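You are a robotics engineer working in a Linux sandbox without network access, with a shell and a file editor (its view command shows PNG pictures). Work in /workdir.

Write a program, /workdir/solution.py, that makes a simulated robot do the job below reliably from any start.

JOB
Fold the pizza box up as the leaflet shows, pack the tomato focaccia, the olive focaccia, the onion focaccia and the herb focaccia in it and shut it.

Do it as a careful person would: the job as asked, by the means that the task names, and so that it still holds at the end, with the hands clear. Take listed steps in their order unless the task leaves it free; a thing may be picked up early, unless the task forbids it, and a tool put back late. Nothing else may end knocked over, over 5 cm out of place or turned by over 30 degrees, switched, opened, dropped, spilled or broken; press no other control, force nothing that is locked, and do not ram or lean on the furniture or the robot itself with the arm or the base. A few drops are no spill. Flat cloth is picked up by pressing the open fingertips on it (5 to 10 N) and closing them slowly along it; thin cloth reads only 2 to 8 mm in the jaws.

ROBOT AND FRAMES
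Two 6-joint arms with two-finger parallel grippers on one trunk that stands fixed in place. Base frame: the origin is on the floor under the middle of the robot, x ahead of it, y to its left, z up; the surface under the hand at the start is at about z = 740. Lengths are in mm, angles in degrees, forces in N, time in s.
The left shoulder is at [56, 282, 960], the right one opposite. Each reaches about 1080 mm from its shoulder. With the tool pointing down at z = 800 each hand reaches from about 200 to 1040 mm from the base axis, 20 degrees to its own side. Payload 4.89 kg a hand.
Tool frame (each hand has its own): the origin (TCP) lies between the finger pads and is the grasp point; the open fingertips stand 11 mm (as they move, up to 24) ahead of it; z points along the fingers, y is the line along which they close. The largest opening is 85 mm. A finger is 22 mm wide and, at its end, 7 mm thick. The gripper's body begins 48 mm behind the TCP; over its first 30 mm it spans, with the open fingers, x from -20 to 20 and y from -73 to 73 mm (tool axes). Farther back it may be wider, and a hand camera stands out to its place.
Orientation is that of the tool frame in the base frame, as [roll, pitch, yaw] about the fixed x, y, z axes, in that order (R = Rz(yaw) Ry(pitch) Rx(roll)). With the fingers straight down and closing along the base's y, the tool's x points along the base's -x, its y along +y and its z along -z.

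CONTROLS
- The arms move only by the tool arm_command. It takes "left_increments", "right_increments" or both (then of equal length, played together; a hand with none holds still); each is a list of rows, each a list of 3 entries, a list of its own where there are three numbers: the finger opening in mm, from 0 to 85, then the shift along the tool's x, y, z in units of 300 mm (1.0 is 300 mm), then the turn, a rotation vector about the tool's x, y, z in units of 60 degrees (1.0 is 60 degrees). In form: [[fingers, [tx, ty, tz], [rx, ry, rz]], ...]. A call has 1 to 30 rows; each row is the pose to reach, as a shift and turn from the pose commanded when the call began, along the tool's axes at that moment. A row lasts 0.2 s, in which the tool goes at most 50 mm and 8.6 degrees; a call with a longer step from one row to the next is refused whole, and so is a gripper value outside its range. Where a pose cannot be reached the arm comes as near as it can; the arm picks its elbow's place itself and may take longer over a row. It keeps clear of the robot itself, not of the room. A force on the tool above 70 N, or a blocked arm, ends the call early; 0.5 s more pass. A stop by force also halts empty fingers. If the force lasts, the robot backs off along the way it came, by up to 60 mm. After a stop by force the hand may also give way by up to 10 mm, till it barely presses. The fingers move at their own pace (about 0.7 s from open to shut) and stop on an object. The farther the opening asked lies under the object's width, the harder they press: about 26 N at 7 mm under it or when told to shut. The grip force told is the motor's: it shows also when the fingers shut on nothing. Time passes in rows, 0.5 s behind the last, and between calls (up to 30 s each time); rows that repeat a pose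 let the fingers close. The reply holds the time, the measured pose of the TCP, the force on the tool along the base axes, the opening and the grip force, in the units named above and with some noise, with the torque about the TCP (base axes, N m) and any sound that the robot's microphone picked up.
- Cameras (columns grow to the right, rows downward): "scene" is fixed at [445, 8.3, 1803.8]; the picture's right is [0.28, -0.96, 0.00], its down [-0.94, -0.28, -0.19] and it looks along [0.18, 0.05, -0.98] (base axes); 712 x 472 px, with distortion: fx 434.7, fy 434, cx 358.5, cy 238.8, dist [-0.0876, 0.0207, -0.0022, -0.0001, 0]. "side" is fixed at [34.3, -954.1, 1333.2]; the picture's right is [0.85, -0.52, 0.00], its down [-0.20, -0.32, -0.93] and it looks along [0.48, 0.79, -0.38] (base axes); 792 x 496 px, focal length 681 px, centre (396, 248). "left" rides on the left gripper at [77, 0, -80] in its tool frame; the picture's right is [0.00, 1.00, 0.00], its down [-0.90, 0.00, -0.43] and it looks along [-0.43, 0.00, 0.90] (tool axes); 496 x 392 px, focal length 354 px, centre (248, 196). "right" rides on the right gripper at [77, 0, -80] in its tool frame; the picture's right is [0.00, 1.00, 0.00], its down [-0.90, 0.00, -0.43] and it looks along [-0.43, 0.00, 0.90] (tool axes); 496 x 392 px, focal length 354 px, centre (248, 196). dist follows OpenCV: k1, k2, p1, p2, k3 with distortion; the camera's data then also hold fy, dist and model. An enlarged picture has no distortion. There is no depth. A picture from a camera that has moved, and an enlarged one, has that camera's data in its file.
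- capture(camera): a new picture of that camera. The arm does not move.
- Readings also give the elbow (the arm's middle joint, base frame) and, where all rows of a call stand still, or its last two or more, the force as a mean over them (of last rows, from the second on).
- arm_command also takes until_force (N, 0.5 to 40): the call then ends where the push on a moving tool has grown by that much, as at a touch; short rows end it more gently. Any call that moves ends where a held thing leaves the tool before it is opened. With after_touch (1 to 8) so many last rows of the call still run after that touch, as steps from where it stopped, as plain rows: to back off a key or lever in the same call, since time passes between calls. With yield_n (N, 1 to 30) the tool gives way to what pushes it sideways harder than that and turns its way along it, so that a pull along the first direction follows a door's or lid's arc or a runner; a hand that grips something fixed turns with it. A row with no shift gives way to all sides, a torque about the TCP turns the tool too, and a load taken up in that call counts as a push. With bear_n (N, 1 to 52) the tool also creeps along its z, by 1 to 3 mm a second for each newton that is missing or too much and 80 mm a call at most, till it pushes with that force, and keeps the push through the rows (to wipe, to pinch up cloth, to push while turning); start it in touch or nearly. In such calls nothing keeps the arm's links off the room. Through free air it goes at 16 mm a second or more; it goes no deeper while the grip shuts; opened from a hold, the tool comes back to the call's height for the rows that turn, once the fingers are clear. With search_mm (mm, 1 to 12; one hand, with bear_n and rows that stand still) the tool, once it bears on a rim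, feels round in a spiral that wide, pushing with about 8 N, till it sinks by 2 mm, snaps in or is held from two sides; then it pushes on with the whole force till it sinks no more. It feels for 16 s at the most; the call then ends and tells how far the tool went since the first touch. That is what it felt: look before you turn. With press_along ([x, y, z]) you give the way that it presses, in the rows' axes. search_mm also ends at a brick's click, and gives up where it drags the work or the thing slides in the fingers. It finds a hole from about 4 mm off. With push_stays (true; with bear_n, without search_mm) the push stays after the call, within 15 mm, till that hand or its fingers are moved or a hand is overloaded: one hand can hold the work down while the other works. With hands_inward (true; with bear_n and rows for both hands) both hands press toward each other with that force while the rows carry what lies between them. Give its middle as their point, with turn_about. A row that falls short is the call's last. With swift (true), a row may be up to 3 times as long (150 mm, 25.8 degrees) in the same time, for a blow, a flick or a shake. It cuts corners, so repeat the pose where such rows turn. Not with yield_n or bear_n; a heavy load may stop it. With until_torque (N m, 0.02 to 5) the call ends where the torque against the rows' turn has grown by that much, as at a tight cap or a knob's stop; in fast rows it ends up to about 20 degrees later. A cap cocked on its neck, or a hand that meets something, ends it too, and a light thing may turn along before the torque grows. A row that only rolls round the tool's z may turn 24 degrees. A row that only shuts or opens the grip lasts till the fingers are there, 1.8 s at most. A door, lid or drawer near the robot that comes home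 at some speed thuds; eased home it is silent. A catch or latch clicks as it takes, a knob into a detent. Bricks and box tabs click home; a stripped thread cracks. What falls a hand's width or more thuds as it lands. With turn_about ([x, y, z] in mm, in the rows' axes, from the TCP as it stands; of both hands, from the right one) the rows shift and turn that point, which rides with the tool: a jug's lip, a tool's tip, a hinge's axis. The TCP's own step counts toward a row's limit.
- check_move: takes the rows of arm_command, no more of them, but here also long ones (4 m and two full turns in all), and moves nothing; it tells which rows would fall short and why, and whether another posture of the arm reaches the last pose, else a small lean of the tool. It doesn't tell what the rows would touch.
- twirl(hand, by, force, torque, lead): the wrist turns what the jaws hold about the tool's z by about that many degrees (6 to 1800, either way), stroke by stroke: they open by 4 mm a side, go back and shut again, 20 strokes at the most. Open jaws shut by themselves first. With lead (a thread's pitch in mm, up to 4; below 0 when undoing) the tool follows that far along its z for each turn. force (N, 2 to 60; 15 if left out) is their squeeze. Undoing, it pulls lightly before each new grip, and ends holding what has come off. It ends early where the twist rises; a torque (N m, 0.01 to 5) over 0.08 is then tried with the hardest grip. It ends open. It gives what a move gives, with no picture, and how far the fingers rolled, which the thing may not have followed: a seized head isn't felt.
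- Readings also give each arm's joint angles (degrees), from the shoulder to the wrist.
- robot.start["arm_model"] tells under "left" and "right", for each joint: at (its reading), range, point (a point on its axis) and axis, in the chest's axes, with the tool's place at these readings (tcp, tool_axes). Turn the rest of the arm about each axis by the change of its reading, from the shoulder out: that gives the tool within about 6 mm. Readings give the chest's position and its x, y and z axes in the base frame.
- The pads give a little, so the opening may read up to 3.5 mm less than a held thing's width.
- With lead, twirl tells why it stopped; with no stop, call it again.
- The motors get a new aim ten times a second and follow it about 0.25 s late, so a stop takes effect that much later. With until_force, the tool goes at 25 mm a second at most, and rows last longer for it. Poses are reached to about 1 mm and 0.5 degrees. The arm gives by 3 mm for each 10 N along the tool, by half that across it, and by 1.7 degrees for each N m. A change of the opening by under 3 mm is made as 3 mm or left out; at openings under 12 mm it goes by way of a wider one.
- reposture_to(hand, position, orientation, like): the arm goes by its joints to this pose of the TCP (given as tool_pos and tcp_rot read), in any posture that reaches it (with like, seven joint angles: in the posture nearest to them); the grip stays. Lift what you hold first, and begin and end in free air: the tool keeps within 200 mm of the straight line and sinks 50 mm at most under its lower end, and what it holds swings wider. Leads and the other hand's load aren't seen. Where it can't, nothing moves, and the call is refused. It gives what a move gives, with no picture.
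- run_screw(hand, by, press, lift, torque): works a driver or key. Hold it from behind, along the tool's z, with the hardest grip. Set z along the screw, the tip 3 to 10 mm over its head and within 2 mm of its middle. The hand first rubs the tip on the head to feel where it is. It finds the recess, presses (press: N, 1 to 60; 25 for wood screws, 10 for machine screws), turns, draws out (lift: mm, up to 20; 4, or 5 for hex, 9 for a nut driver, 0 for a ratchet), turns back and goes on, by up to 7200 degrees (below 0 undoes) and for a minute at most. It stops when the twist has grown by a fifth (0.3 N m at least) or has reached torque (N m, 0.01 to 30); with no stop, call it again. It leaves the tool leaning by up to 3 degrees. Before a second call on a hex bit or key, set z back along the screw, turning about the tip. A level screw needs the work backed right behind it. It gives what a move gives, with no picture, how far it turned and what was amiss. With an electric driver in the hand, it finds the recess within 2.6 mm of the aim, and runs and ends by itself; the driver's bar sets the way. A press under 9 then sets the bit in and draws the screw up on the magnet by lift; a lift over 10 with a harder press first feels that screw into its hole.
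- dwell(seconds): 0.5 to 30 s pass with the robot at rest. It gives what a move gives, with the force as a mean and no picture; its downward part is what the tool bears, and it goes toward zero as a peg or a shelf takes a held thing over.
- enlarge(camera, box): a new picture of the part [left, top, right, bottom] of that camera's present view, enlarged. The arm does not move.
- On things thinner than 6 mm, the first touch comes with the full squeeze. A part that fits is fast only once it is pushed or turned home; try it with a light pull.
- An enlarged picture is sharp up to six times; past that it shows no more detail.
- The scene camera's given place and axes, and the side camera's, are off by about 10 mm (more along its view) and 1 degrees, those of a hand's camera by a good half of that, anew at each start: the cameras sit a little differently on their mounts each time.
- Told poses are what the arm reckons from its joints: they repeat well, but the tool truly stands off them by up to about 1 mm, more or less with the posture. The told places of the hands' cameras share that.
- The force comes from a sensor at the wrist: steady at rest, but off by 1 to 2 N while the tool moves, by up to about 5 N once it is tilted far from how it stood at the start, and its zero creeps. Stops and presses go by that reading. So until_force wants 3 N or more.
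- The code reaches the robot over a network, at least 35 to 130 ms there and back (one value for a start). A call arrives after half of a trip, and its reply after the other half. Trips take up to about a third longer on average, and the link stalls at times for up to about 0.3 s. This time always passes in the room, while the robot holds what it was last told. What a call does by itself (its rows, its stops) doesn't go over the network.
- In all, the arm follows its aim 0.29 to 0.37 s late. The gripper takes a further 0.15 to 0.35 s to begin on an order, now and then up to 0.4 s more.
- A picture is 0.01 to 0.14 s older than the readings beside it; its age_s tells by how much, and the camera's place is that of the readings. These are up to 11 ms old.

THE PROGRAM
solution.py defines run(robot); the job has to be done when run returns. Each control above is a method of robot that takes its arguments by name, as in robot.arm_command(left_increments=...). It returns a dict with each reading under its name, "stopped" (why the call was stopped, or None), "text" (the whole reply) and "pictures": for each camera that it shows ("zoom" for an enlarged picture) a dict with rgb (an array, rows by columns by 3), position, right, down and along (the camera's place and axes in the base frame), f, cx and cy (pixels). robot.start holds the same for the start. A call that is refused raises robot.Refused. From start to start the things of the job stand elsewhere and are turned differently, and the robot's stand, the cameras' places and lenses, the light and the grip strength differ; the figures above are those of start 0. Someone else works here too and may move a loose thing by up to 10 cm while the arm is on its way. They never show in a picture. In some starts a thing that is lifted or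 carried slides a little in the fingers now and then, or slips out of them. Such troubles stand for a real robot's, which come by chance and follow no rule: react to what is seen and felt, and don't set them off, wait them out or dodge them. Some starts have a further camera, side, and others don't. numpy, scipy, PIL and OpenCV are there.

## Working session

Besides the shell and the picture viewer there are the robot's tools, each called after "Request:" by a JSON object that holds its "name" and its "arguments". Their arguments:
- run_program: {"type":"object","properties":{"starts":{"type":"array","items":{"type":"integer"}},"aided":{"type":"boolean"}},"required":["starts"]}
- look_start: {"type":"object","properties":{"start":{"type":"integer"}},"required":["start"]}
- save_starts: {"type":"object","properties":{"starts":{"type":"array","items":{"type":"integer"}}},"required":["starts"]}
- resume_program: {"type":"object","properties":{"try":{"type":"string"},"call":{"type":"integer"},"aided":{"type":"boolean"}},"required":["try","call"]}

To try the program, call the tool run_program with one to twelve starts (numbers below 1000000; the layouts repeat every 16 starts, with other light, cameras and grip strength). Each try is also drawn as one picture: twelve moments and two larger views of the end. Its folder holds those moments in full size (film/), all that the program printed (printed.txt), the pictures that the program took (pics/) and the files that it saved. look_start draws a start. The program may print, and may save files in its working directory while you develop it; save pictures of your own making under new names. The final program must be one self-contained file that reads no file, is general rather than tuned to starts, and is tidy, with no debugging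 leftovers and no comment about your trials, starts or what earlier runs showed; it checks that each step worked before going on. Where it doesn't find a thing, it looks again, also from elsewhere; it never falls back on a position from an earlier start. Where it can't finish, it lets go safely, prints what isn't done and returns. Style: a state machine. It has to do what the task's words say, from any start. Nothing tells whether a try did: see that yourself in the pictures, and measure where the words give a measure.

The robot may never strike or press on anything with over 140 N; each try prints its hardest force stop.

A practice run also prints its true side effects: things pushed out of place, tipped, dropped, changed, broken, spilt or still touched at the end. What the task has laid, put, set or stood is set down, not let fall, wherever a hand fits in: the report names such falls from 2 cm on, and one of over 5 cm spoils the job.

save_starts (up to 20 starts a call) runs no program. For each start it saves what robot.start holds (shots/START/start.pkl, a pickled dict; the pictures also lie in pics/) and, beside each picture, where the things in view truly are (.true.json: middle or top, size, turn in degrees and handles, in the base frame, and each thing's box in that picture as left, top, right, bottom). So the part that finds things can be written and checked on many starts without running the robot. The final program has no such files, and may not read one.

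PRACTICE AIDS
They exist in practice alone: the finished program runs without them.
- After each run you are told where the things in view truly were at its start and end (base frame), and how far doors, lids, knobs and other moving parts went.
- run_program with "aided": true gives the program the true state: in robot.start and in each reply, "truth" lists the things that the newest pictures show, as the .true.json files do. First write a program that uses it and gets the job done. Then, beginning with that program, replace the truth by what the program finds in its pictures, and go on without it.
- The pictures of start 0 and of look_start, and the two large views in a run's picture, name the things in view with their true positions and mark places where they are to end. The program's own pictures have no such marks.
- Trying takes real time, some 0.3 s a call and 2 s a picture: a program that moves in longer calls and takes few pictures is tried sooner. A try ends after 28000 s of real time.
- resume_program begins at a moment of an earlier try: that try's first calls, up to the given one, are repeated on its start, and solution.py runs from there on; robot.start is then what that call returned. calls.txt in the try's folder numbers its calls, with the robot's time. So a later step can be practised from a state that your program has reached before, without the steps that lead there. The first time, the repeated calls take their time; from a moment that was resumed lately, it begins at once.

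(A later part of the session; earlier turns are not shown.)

```bash
cd /workdir && sed -n 400,760p src/d_job.py; cat src/e_run.py src/x_main.py build.sh
```

```text
        view = self.scene()
        error = box.origin - fit_box([view], search_box(view, box, {}, 60, 5)[0], {}, reaches=(4, 2))[0].origin
        self.mounts, self.box = mounts, box
        self.scene_error, self.edge = self.scene_error + error, self.edge + error[0]
        return self.place_blank

    def work_place(self, room):
        """The best place for the box: near the table's edge, with that room at its front."""
        least = min(15.0, self.gaps(self.box, self.things).min(initial=1e3) - 2)
        for y in np.arange(WORK_Y, WORK_Y + 300, 5):
            goal = Frame((self.edge + 110, y, TABLE), 0)
            shares = np.linspace(0.125, 1, 8)
            way = [Frame(self.box.origin + f * (goal.origin - self.box.origin), self.box.yaw) for f in shares]
            way += [Frame(goal.origin, (1 - f) * self.box.yaw) for f in shares]
            x, ahead = np.abs(goal.local(self.things)[:, :2]).T
            if not np.any((x < 70) & (ahead < room)) and all(np.all(self.gaps(box, self.things) > least) for box in way):
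                return goal
        raise Trouble("there is no room for the box")

    def was_moved(self):
        """Whether the scene camera shows the box elsewhere than it was last seen."""
        found, score, score_here = search_box(self.scene(), self.box, self.angles, 120, 20)
        dbg(self, 'moved?', score, score_here, found.origin - self.box.origin)
        if score > score_here + 0.12 and norm(found.origin - self.box.origin) > 15:
            self.box = found
            return True
        return False

    def drag(self, shift, y):
        """Drags the box by two fingertips pressed on it at that Y."""
        arm = self.left
        self.stand_back(self.right)
        self.approach(arm, vec(0, y, CARD + 9), attitude(0, 15, 0), 85.0)
        if self.was_moved():
            return
        if not self.body.press(arm, 12, -EZ):
            raise Trouble("the dragging hand found nothing to press on")
        self.body.bear(arm, 12, -EZ, arm.rows([(arm.aim_pos + shift * (1 + 3 / norm(shift)), arm.aim_rot, 85.0)], 10))
        self.box = Frame(self.box.origin + shift, self.box.yaw)

    def swivel(self):
        """Turns the blank square about a light pin, by pushing on the edge of a wing."""
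        arm, pivot, side = self.left, vec(0, -10, 0), NEAR if self.box.yaw > 0 else FAR
        self.pin(self.right, pivot[:2], attitude(0, 35, 90), 7)
        edge = vec((127 + TIP_HALF[0]) * side, 250, 0)
        self.approach(arm, edge + vec(12 * side, 0, 9), attitude(), height=75)
        way, centre = [self.pose(edge + 12 * side * EX, attitude())], self.box.world(pivot)
        for yaw in np.linspace(self.box.yaw, 0, 5):
            self.box = Frame(centre - turn(EZ, yaw) @ pivot, yaw)
            way.append(self.pose(edge, attitude()))
        self.body.move(arm, *way, self.pose(edge + vec(10 * side, 0, 10), attitude()), step=6)

    def misplaced(self, room):
        """The shift that takes the box to its work place, unless it is about there."""
        self.look_round()
        shift = self.work_place(room).origin - self.box.origin
        dbg(self, 'goal', self.box.origin + shift, shift, self.box.yaw)
        return None if -14 < shift[0] < 7 and -20 < shift[1] < 10 else shift

    def place_blank(self):
        self.see(self.left, 93)
        shift = self.misplaced(265)
        if shift is not None:
            self.drag(shift, 40)
        elif abs(self.box.yaw) > 3:
            self.swivel()
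        else:
            return self.fold_sides
        return self.place_blank

    # ------------------------------------------------------------------------ folding

    def folded_so_far(self, step, then):
        self.folds_done = STEPS.index(step) + 1
        return then

    def fold_sides(self):
        self.hold_and_see(self.right, (0, -10), attitude(0, 35, 90), 93, SIDES)
        for name in SIDES:
            if self.angles[name] < 60:
                crease = Crease((91.5 * name[1], -10, 1.5), name[1] * EX, 48.5)
                self.raise_panel(self.left, crease, self.angles[name], 141, 35)
                self.angles[name] = 80
                return self.fold_sides
        return self.folded_so_far("the sides", self.fold_back_ears)

    def fold_back_ears(self):
        self.hold_and_see(self.right, (0, -10), attitude(0, 35, 90), 93, SIDES + BACK_EARS)
        for name in BACK_EARS:
            if self.angles[name] < 70:
                self.fold_ear(self.left, name[1], 1, 152)
                self.angles[name] = 87
                return self.fold_back_ears
        return self.folded_so_far("the back ears", self.fold_front_ears)

    def fold_front_ears(self):
        self.hold_and_see(self.left, (0, 30), attitude(0, 35, -90), -93, SIDES + FRONT_EARS)
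        for name in FRONT_EARS:
            if self.angles[name] < 70:
                self.fold_ear(self.right, name[1], -1, 146)
                self.angles[name] = 85
                return self.fold_front_ears
        return self.folded_so_far("the front ears", self.fold_front)

    def fold_front(self):
        self.hold_and_see(self.left, (0, 30), attitude(0, 35, -90), -138, FRONT)
        if self.angles["front wall"] > 80:
            return self.check_front
        if self.angles["front wall"] + self.angles["wall top"] < 30:
            self.lift_front()
            self.angles.update({"front wall": 23, "wall top": 29})
            return self.fold_front
        self.body.clicks = 0
        self.roll_front()
        self.latch_front()
        return self.check_front

    def check_front(self):
        """The wall has to stand by itself, and both its tabs must have clicked."""
        self.angles.update({name: 90 for name in FRONT + ["inner wall"] + SIDES + FRONT_EARS})
        self.hold_and_see(self.left, (0, 30), attitude(0, 35, -90), -93, ["front wall"])
        if self.angles["front wall"] < 80:
            self.angles.update({"wall top": 32, "inner wall": 68})
            return self.fold_front
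        self.angles["front wall"] = 90
        if self.body.clicks < 2 and self.visits["check_front"] < 4:
            self.approach(self.right, vec(-35, -86, 20), attitude(0, 28, 0), 45)
            self.latch_front()
            return self.check_front
        return self.folded_so_far("the front wall", self.shift_box)

    def shift_box(self):
        self.stand_back(self.right)
        self.see(self.left, 93)
        shift = self.misplaced(135)
        if shift is None:
            return self.fold_lid_edges
        self.drag(shift, 220)
        return self.shift_box

    def fold_lid_edges(self):
        self.hold_and_see(self.right, (0, 205), attitude(-8, 40, 82), 330, WINGS + ["flap"])
        for name in WINGS:
            if self.angles[name] < 84:
                crease = Crease((87 * name[1], 212, 1.5), name[1] * EX, 40)
                self.raise_panel(self.left, crease, self.angles[name], 156, 55)
                self.angles[name] = 92
                return self.fold_lid_edges
        if self.angles["flap"] < 48:
            self.raise_panel(self.left, Crease((0, 327.5, 1.5), EY, 40), self.angles["flap"], 98)
            self.angles["flap"] = 62
            return self.fold_lid_edges
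        return self.folded_so_far("the lid's wings and flap", self.fold_back)

    def fold_back(self):
        self.hold_and_see(self.right, (45, 36), attitude(0, 35, 90), 340, ["back wall"], 260)
        if self.angles["back wall"] > 24:
            return self.folded_so_far("the back wall", self.check_packing)
        self.raise_back(self.angles["back wall"])
        self.angles["back wall"] = 35
        return self.fold_back

    # ------------------------------------------------------------------------ packing

    def grasp_attitude(self, piece):
        """The most upright attitude, with the jaws across the piece, in which the right hand
        reaches both the piece and its slot."""
        def reaches(place, rot):
            return all(self.right.slack(place + z * EZ - TIP * rot[:, 2], rot) > 2 for z in (0, 80))

        slot, out = self.box.world(vec(*SLOTS[self.wanted()], 0)), heading(piece.origin - self.right.points[0])
        leans = [along for along in range(-25, 26, 5) if reaches(slot, self.box.axes @ attitude(0, along, 0))]
        yaws = [yaw for yaw in out + wrap(piece.yaw - out, 180) + vec(0, 180, -180) if abs(yaw - out) < 125]
        options = grid(yaws, leans, np.arange(-20, 21, 5))
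        for yaw, along, across in sorted(options, key=lambda option: np.abs(option - out * EX) @ vec(1 / 30, 1, 3)):
            rot = turn(EZ, yaw) @ attitude(0, np.hypot(along, across), heading((along, across)))
            if reaches(piece.origin, rot):
                return rot, yaw, along
        raise Trouble("a piece or its place lies out of reach")

    def in_slot(self, kind, piece):
        """Whether a piece lies within its own quarter of the box."""
        corners = self.box.local(piece.world(grid([-33, 33], [-23, 23], [0])))[:, :2]
        outward = (corners - vec(0, 5)) * np.sign(SLOTS[kind])
        return bool(np.all((outward > vec(-1, 2)) & (outward < 83)))

    def hover(self, piece, height=100):
        """Looks at a piece from above. Notes the pieces in view, and which of them are packed."""
        arm, rot = self.right, self.grasp_attitude(piece)[0]
        self.rise(arm, 100)
        heights = sorted({100, height}, reverse=True)
        self.body.move(arm, *[(piece.origin + z * EZ - tip_reach(GAPE) * rot[:, 2], rot, GAPE) for z in heights])
        view = self.view(arm)
        seen = lying_pieces(view, self.box)
        dbg_pieces(self, view, seen)
        self.pieces.update(seen)
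        self.packed |= {kind for kind, found in seen.items() if self.in_slot(kind, found)}
        return seen

    def wanted(self):
        return next((kind for kind in KINDS if kind not in self.packed), None)

    def check_packing(self):
        """Measures the box, and sees what lies in it."""
        view = self.see(self.right, -93)
        seen = lying_pieces(view, self.box)
        dbg_pieces(self, view, seen)
        self.pieces.update(seen)
        self.packed = {kind for kind, found in seen.items() if self.in_slot(kind, found)}
        return self.put_piece if self.carried else self.find_piece if self.wanted() else self.shut

    def places_to_look(self, kind):
        """Where a piece was last, then wherever the scene camera shows bread, and last the box."""
        if kind in self.pieces:
            yield self.pieces.pop(kind)
        self.park(self.right)
        view = self.scene()
        blobs = [blob for blob in blobs_on_table(view, view.bread, TABLE + BOARD + CRUST, self.edge) if len(blob) > 40]
        for blob in sorted(blobs, key=lambda blob: blob[:, 0].mean()):
            if self.gaps(self.box, blob).mean() > 0:
                yield Frame((*blob.mean(0)[:2], TABLE + BOARD), 0)
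        yield self.box

    def find_piece(self):
        kind = self.wanted()
        for place in self.places_to_look(kind):
            if kind in self.hover(place):
                return self.pick_piece if kind not in self.packed else self.find_piece if self.wanted() else self.shut
        raise Trouble(f"the {kind} focaccia is not to be seen")

    def pick_piece(self):
        arm, kind = self.right, self.wanted()
        before = self.pieces[kind]
        piece = self.hover(before, 55).get(kind)
        if piece is None or kind in self.packed:
            return self.check_packing
        if norm(piece.origin - before.origin) > 12 or abs(wrap(piece.yaw - before.yaw, 180)) > 12:
            return self.pick_piece
        rot, yaw, along = self.grasp_attitude(piece)
        low = piece.origin + (5.5 + 31 * abs(rot[2, 1]) + 11 * abs(rot[2, 0])) * EZ - tip_reach(GAPE) * rot[:, 2]
        self.body.move(arm, (low + 35 * EZ, rot, GAPE))
        self.body.move(arm, (low, rot, GAPE), step=10, until_force=4)
        for _ in range(3):
            stopped = self.body.play({arm: [row for more in (6.4, 3.2, 0) for row in arm.stay(3, GRIP + more)]})
            dbg(self, 'gripped', arm.width, arm.grip)
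            if not stopped and self.feels_piece():
                self.carried = Grasp((piece.origin - low) @ turn(EZ, yaw), along, (low, rot, GRIP))
                return self.put_piece
            self.body.set_width(arm, 56)
            self.body.wait(4)
        raise Trouble(f"the fingers do not feel the {kind} focaccia")

    def feels_piece(self):
        forces = []
        for _ in range(6):
            self.body.wait(0.5)
            forces.append(self.right.grip)
        dbg(self, 'feel', np.mean(forces))
        return np.mean(forces) > 0.5

    def carry(self, waypoint, step, **options):
        """Moves the held piece. Tells whether it stayed in the fingers."""
        stopped = self.body.play({self.right: self.right.rows([waypoint], step)}, **options) or ""
        if "left the tool" in stopped:
            return False
        if stopped and norm(waypoint[0] - self.right.pos) > 12:
            raise Trouble(f"the hand with the focaccia was stopped: {stopped}")
        return True

    def held_place(self):
        """Where the carried piece is, as it may have slid along the fingers; None if they are empty."""
        arm, view = self.right, self.view(self.right)
        expected = arm.pos + self.box.axes @ self.carried.offset
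        seen = find_pieces(view, view.shaded_bread, expected[2])
        dbg_pieces(self, view, seen)
        piece = seen.get(self.wanted())
        if piece and norm(piece.origin - expected) < 22:
            return piece.origin
        return expected if self.feels_piece() else None

    def put_piece(self):
        arm, kind = self.right, self.wanted()
        rot, slot = attitude(0, self.carried.lean, 0), vec(*SLOTS[kind], CARD)
        held = (self.carry((arm.aim_pos + (OVER - self.tip(arm)[2]) * EZ, arm.aim_rot, GRIP), 15)
                and self.carry(self.pose(vec(*slot[:2], OVER), rot, GRIP), 30))
        place = self.held_place() if held else None
        if place is not None:
            off = self.box.axes @ ((slot - self.box.local(place)) * vec(1, 0, 1))
            goal = arm.aim_pos + off
            if self.carry((goal - off[2] * EZ, arm.aim_rot, GRIP), 10):
                self.carry((goal, arm.aim_rot, GRIP), 10, until_force=4)
        dbg(self, 'set', place is not None, held, arm.width, arm.grip)
        self.body.set_width(arm, 56)
        self.carried = None
        self.pieces[kind] = Frame((*arm.tip[:2], TABLE + CARD), self.box.yaw)
        self.rise(arm, 100)
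        return self.check_packing

    # ------------------------------------------------------------------------ shutting

    def shut(self):
        self.pin(self.right, (0, -88), attitude(0, 40, 90), 20, WALL + 4)
        self.lower_lid(self.angles["back wall"])
        self.angles.update({name: 90 for name in COVER + WINGS + ["flap"]})
        return self.check_lid

    def check_lid(self):
        """Looks across the box, once the lid has had the time to spring back."""
        for arm in (self.left, self.right):
            self.stand_back(arm)
        self.body.wait(15)
        self.see(self.right, -100, COVER, 166, -140, attitude(25, 15, 25))
        self.is_shut = self.angles["back wall"] > 80 and self.angles["back wall"] + self.angles["lid"] > 176
        dbg(self, 'end', self.is_shut, shot=True)
        return None

    # ------------------------------------------------------------------------ troubles

    def back_off(self):
        """Frees the working hands; one that pins the card keeps it down meanwhile."""
        for arm in (self.left, self.right):
            if not arm.holding:
                if arm.grip > 5 and arm.width > 1.5 and not (self.carried and arm is self.right):
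                    self.body.set_width(arm, min(85.0, arm.width + 25))
                if self.box is not None:
                    self.rise(arm)

    def recover(self, state):
        """The state that looks again after a trouble in this one."""
        self.back_off()
        if state in (self.find_piece, self.pick_piece, self.put_piece):
            return self.check_packing
        return {self.calibrate: self.survey, self.shut: self.check_lid}.get(state, state)

    def let_go(self):
        """Sets a carried piece back where it lay, and takes the hands clear."""
        self.back_off()
        if self.carried:
            low, rot, width = self.carried.waypoint
            self.body.move(self.right, (low + 110 * EZ, rot, width))
            self.body.play({self.right: self.right.rows([(low, rot, width)], 10)}, until_force=4)
            self.body.set_width(self.right, GAPE)
        for arm in (self.left, self.right):
            self.park(arm)

    def undone(self):
        return ([f"folding {step}" for step in STEPS[self.folds_done:]]
                + [f"packing the {kind} focaccia" for kind in KINDS if kind not in self.packed]
                + ["shutting the lid"] * (not self.is_shut))


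def run(robot):
    job = Job(robot)
    state, failed, troubles = job.survey, False, 0
    while state and job.visits[state.__name__] < VISITS and troubles < TROUBLES:
        try:
            if failed:
                state, failed = job.recover(state), False
            job.visits[state.__name__] += 1
            dbg_state(job, state)
            state = state()
        except (Trouble, robot.Refused) as trouble:
            print(f"{state.__name__}: {trouble}")
            dbg_trouble(job, trouble)
            failed, troubles = True, troubles + 1
    try:
        job.let_go()
    except (Trouble, robot.Refused) as trouble:
        print(f"letting go: {trouble}")
    print("Not done: " + ", ".join(job.undone()) if job.undone() else "The box is folded, packed and shut.")
final_run=run; RealJob=Job
def PATCH(job): pass
def Job(robot):
    job=RealJob(robot)
    if RESUME: OFFSET[0]=RESUME[0]; job.survey=restore(job,RESUME[1]); PATCH(job)
    return job
def run(robot):
    try: final_run(Spy(robot))
    except Stop: log('stopped')
    except Exception: log(traceback.format_exc()[-900:])
#!/bin/bash
# ./build.sh [run call] [stop state]  -> dev solution.py
cd /workdir; cat src/a_head.py src/b_motion.py src/c_vision.py src/d_job.py src/e_run.py src/dev.py src/x.py > solution.py
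if [ -n "$1" ] && [ "$1" != - ]; then python3 -c "
import glob,sys
b=open(glob.glob('runs/$1*/state%04d.pk'%$2)[0],'rb').read(); print('RESUME=(%d,%r)'%($2,b))" >> solution.py; fi
[ -n "$3" ] && echo "STOP_AT='$3'" >> solution.py
[ -n "$QUIET" ] && echo "VERBOSE[0]=False" >> solution.py
python3 -m py_compile solution.py
```

```bash
cd /workdir && cat src/dev.py; cat tmp/lg.sh; cat tmp/v0.py
```

```text
from PIL import Image
import pickle,traceback,time
np.set_printoptions(precision=1,suppress=True,linewidth=200)
LOG=open('log.txt','w')
def log(*a): print(*a,file=LOG,flush=True)
TRUTH={}
SHOT=[0]; PK=[0]
VERBOSE=[True]
class Spy:
    def __init__(s,r): s.r=r; s.start=r.start; s.n=0; s.Refused=r.Refused; s.t=0; s.aided='truth' in r.start; s.take(r.start)
    def take(s,r):
        for t in r.get('truth',[]) or []: TRUTH[t['name']]=t
        s.t=r.get('t',s.t)
        if r.get('heard'): log('   HEARD',r['heard'])
        for l in r.get('text','').split('\n'):
            if 'short' in l: log('   TEXT',l[:160])
        if r.get('stopped'): log('   STOP',r['stopped'][:110])
    def __getattr__(s,n):
        f=getattr(s.r,n)
        def g(*a,**k):
            r=f(*a,**k); s.n+=1; s.take(r); return r
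        return g
ABBR={'left side':'nS','right side':'fS','left back ear':'nB','right back ear':'fB','left front ear':'nF','right front ear':'fF','front wall':'FW','wall top':'WT','inner wall':'IW','left lid wing':'nW','right lid wing':'fW','lid flap':'FL','back wall':'BW','lid':'LID'}
MINE={('side',-1):'nS',('side',1):'fS',('back ear',-1):'nB',('back ear',1):'fB',('front ear',-1):'nF',('front ear',1):'fF','front wall':'FW','wall top':'WT','inner wall':'IW',('wing',-1):'nW',('wing',1):'fW','flap':'FL','back wall':'BW','lid':'LID'}
SEEN={}
def true_box():
    b=TRUTH['pizza box']; c=np.array(b['centre'])
    return Frame((c[0],c[1],740),b['yaw'])
def true_angles(): return {ABBR[k[10:]]:t['now'] for k,t in TRUTH.items() if 'now' in t}
def changes():
    ch={k:v for k,v in true_angles().items() if abs(v-SEEN.get(k,0))>1.5}; SEEN.update(ch)
    return ' '.join(f'{k}={v:.0f}' for k,v in ch.items())
CAMS={}
FOCUS=[vec(0,-60,40),110]
def zoom_on(job,cam,centre,half):
    if cam not in CAMS: CAMS[cam]=job.body.look(cam)
    p=CAMS[cam]
    d=centre-np.array(p['position']); z=d@p['along']
    u=p['cx']+p['f']*(d@p['right'])/z; v=p['cy']+p['f']*(d@p['down'])/z; r=half*p['f']/z
    H,W=p['rgb'].shape[:2]
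    return job.body.look(cam,[max(0,u-r*1.5),max(0,v-r),min(W,u+r*1.5),min(H,v+r)])
def dbg(job,*a,shot=False):
    R=job.body.robot; n=R.n
    if shot and VERBOSE[0]:
        p=zoom_on(job,'side',job.box.world(FOCUS[0]),FOCUS[1]); Image.fromarray(p['rgb']).save(f'shot{SHOT[0]:02d}.png'); SHOT[0]+=1
    if R.aided and VERBOSE[0]: job.body.look('side')
    hs=[]
    for arm in(job.left,job.right):
        if not arm.holding and job.tip(arm)[2]<125: hs+=[arm.side[0].upper(),job.tip(arm),'F',arm.force@job.box.axes]
    log(f' #{n}',*[round(x,1) if isinstance(x,float) else x for x in a],'|',changes(),'|',*hs)
def dump(tag,**k):
    pickle.dump(dict(truth=dict(TRUTH),**k),open(f'{PK[0]:02d}_{tag}.pkl','wb')); PK[0]+=1; return PK[0]-1
def side_of(job,view): return min((job.left,job.right),key=lambda a:norm(a.pos-view.picture['position'])).side
def dbg_see(job,view,box,angles,loose,count,share):
    R=job.body.robot; n=R.n
    k=dump('see',pic=view.picture,mount=view.mount,white=job.whites.get(side_of(job,view)),box=(job.box.origin,job.box.yaw),angles=job.angles,loose=loose)
    e=[]
    if R.aided:
        tb=true_box(); e=['err',(box.origin-tb.origin)[:2],round(box.yaw-tb.yaw,1)]
    T=true_angles()
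    log(f' #{n} see{k}',count,round(share,2),'moved',job.box.local(box.origin)[:2],round(box.yaw-job.box.yaw,1),*e,*[f'{MINE[x]}={angles[x]:.0f}'+(f'({T.get(MINE[x],0):.0f})' if R.aided else '') for x in loose],'|',changes())
def dbg_cal(job,views,mounts,box,share):
    dump('cal',pics={s:[v.picture for v in views[s]] for s in views},box=(job.box.origin,job.box.yaw))
    log(' cal',mounts,box.origin,round(box.yaw,1),round(share,2),*([TRUTH['pizza box']['centre'],TRUTH['pizza box']['yaw']] if job.body.robot.aided else []))
def dbg_pieces(job,view,seen):
    k=dump('pcs',pic=view.picture,mount=view.mount,white=job.whites.get(side_of(job,view)),box=(job.box.origin,job.box.yaw),angles=job.angles); o=[]
    for n,p in seen.items():
        t=TRUTH.get(f'{n} focaccia')
        o+=[n,p.origin,round(p.yaw)]+(['err',p.origin+[0,0,10.5]-t['centre'],round(wrap(p.yaw-t['yaw'],180)),'tilt',t['tilt'],';'] if t else [])
    log(f' #{job.body.robot.n} pcs{k}',*o)
def dbg_end(job):
    for tip,rot in((vec(0,-93,166),attitude(90)),(vec(-230,0,60),attitude(0,35,0)),(vec(0,-230,60),attitude(90,35,90))):
        job.travel(job.right,tip,rot,85.0); job.body.move(job.right,job.pose(tip,rot,85.0)); v=job.view(job.right)
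        dump('end',pic=v.picture,mount=v.mount,white=job.whites.get('right'),box=(job.box.origin,job.box.yaw),angles=job.angles)
    dbg(job,'end',shot=True); job.rise(job.right,200)
def snapshot(job,state):
    d={k:v for k,v in job.__dict__.items() if k not in('body','left','right') and not callable(v)}
    def pack(v):
        if isinstance(v,Frame): return ('F',v.origin,v.yaw)
        if isinstance(v,dict): return {k:pack(x) for k,x in v.items()}
        if isinstance(v,Grasp): return ('G',*v)
        if isinstance(v,tuple): return tuple(map(pack,v))
        return v
    n=job.body.robot.n+OFFSET[0]
    pickle.dump((state.__name__,pack(d),job.body.clicks,[(a.aim_width,a.holding) for a in(job.left,job.right)]),open(f'state{n:04d}.pk','wb'))
    log(f'== {state.__name__} @{n} t={job.body.robot.t:.0f}')
OFFSET=[0]
def restore(job,blob):
    name,d,job.body.clicks,arms=pickle.loads(blob)
    def un(v):
        if isinstance(v,tuple) and len(v)==3 and isinstance(v[0],str) and v[0]=='F': return Frame(v[1],v[2])
        if isinstance(v,tuple) and len(v)==4 and isinstance(v[0],str) and v[0]=='G': return Grasp(*v[1:])
        if isinstance(v,dict): return {k:un(x) for k,x in v.items()}
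        if isinstance(v,tuple): return tuple(map(un,v))
        return v
    job.__dict__.update(un(d)); job.visits=Counter(job.visits); job.packed=set(job.packed)
    for a,(w,h) in zip((job.left,job.right),arms): a.aim_width,a.holding=w,h
    return getattr(job,name)
RESUME=None; STOP_AT=None
class Stop(Exception): pass
def dbg_state(job,state):
    snapshot(job,state)
    if state.__name__==STOP_AT: raise Stop()
def dbg_trouble(job,t):
    tb=traceback.extract_tb(t.__traceback__)
    log(' TROUBLE',str(t)[:120],[f'{f.name}:{f.lineno}' for f in tb[1:]]); dbg(job,'trouble',shot=True)
    if HALT[0]: raise Stop()
HALT=[False]
#!/bin/bash
D=${1:-$(/workdir/tmp/last.sh)}; sed -E 's/array//g; s/np.float64//g; s/[][(),]/ /g; s/ +/ /g' $D/log.txt
import sys,json,glob,pickle,time
for f in('a_head','b_motion','c_vision'): exec(open(f'/workdir/src/{f}.py').read())
from PIL import Image
np.set_printoptions(precision=1,suppress=True,linewidth=200)
def truth(i):
    T={}
    for f in glob.glob(f'/workdir/shots/{i}/pics/*.true.json'):
        for t in json.load(open(f))['things']: T[t['name']]=t
    return T
def draw(view,box,angles,reach=3,s=2):
    im=cv2.resize(view.picture['rgb'],None,fx=s,fy=s,interpolation=cv2.INTER_CUBIC).copy()
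    for c in folded(angles):
        h=cv2.convexHull((view.project(box.world(c))*s*16-8).astype(np.int32)); cv2.polylines(im,[h],True,(0,0,255),1,cv2.LINE_AA,4)
    o=Outline(view,box,angles,reach)
    for p,m in zip(o.found,o.misses(box,angles)): cv2.circle(im,tuple((p*s*16-8).astype(int)),24,(0,255,0) if abs(m)<1 else (255,0,0),-1,cv2.LINE_AA,4)
    return im
def load(run,k):
    f=glob.glob(f'/workdir/runs/{run}*/{k:02d}_*.pkl')[0]; d=pickle.load(open(f,'rb'))
    v=View(d['pic'],d['mount'],d.get('white')) if 'pic' in d else None
    return d,v,(Frame(*d['box']) if 'box' in d else None)
LONG={('side',-1):'left side',('side',1):'right side',('back ear',-1):'left back ear',('back ear',1):'right back ear',('front ear',-1):'left front ear',('front ear',1):'right front ear',('wing',-1):'left lid wing',('wing',1):'right lid wing','flap':'lid flap'}
def tangles(d): return {n:d['truth']['pizza box '+LONG.get(n,n)]['now'] for n in PANELS if 'pizza box '+str(LONG.get(n,n)) in d['truth']}
def tbox(d): b=d['truth']['pizza box']; return Frame((*b['centre'][:2],740),b['yaw'])
def grey(a,s=2): return cv2.resize(np.repeat((np.clip(a,0,1)*255).astype(np.uint8)[...,None],3,2),None,fx=s,fy=s)
```

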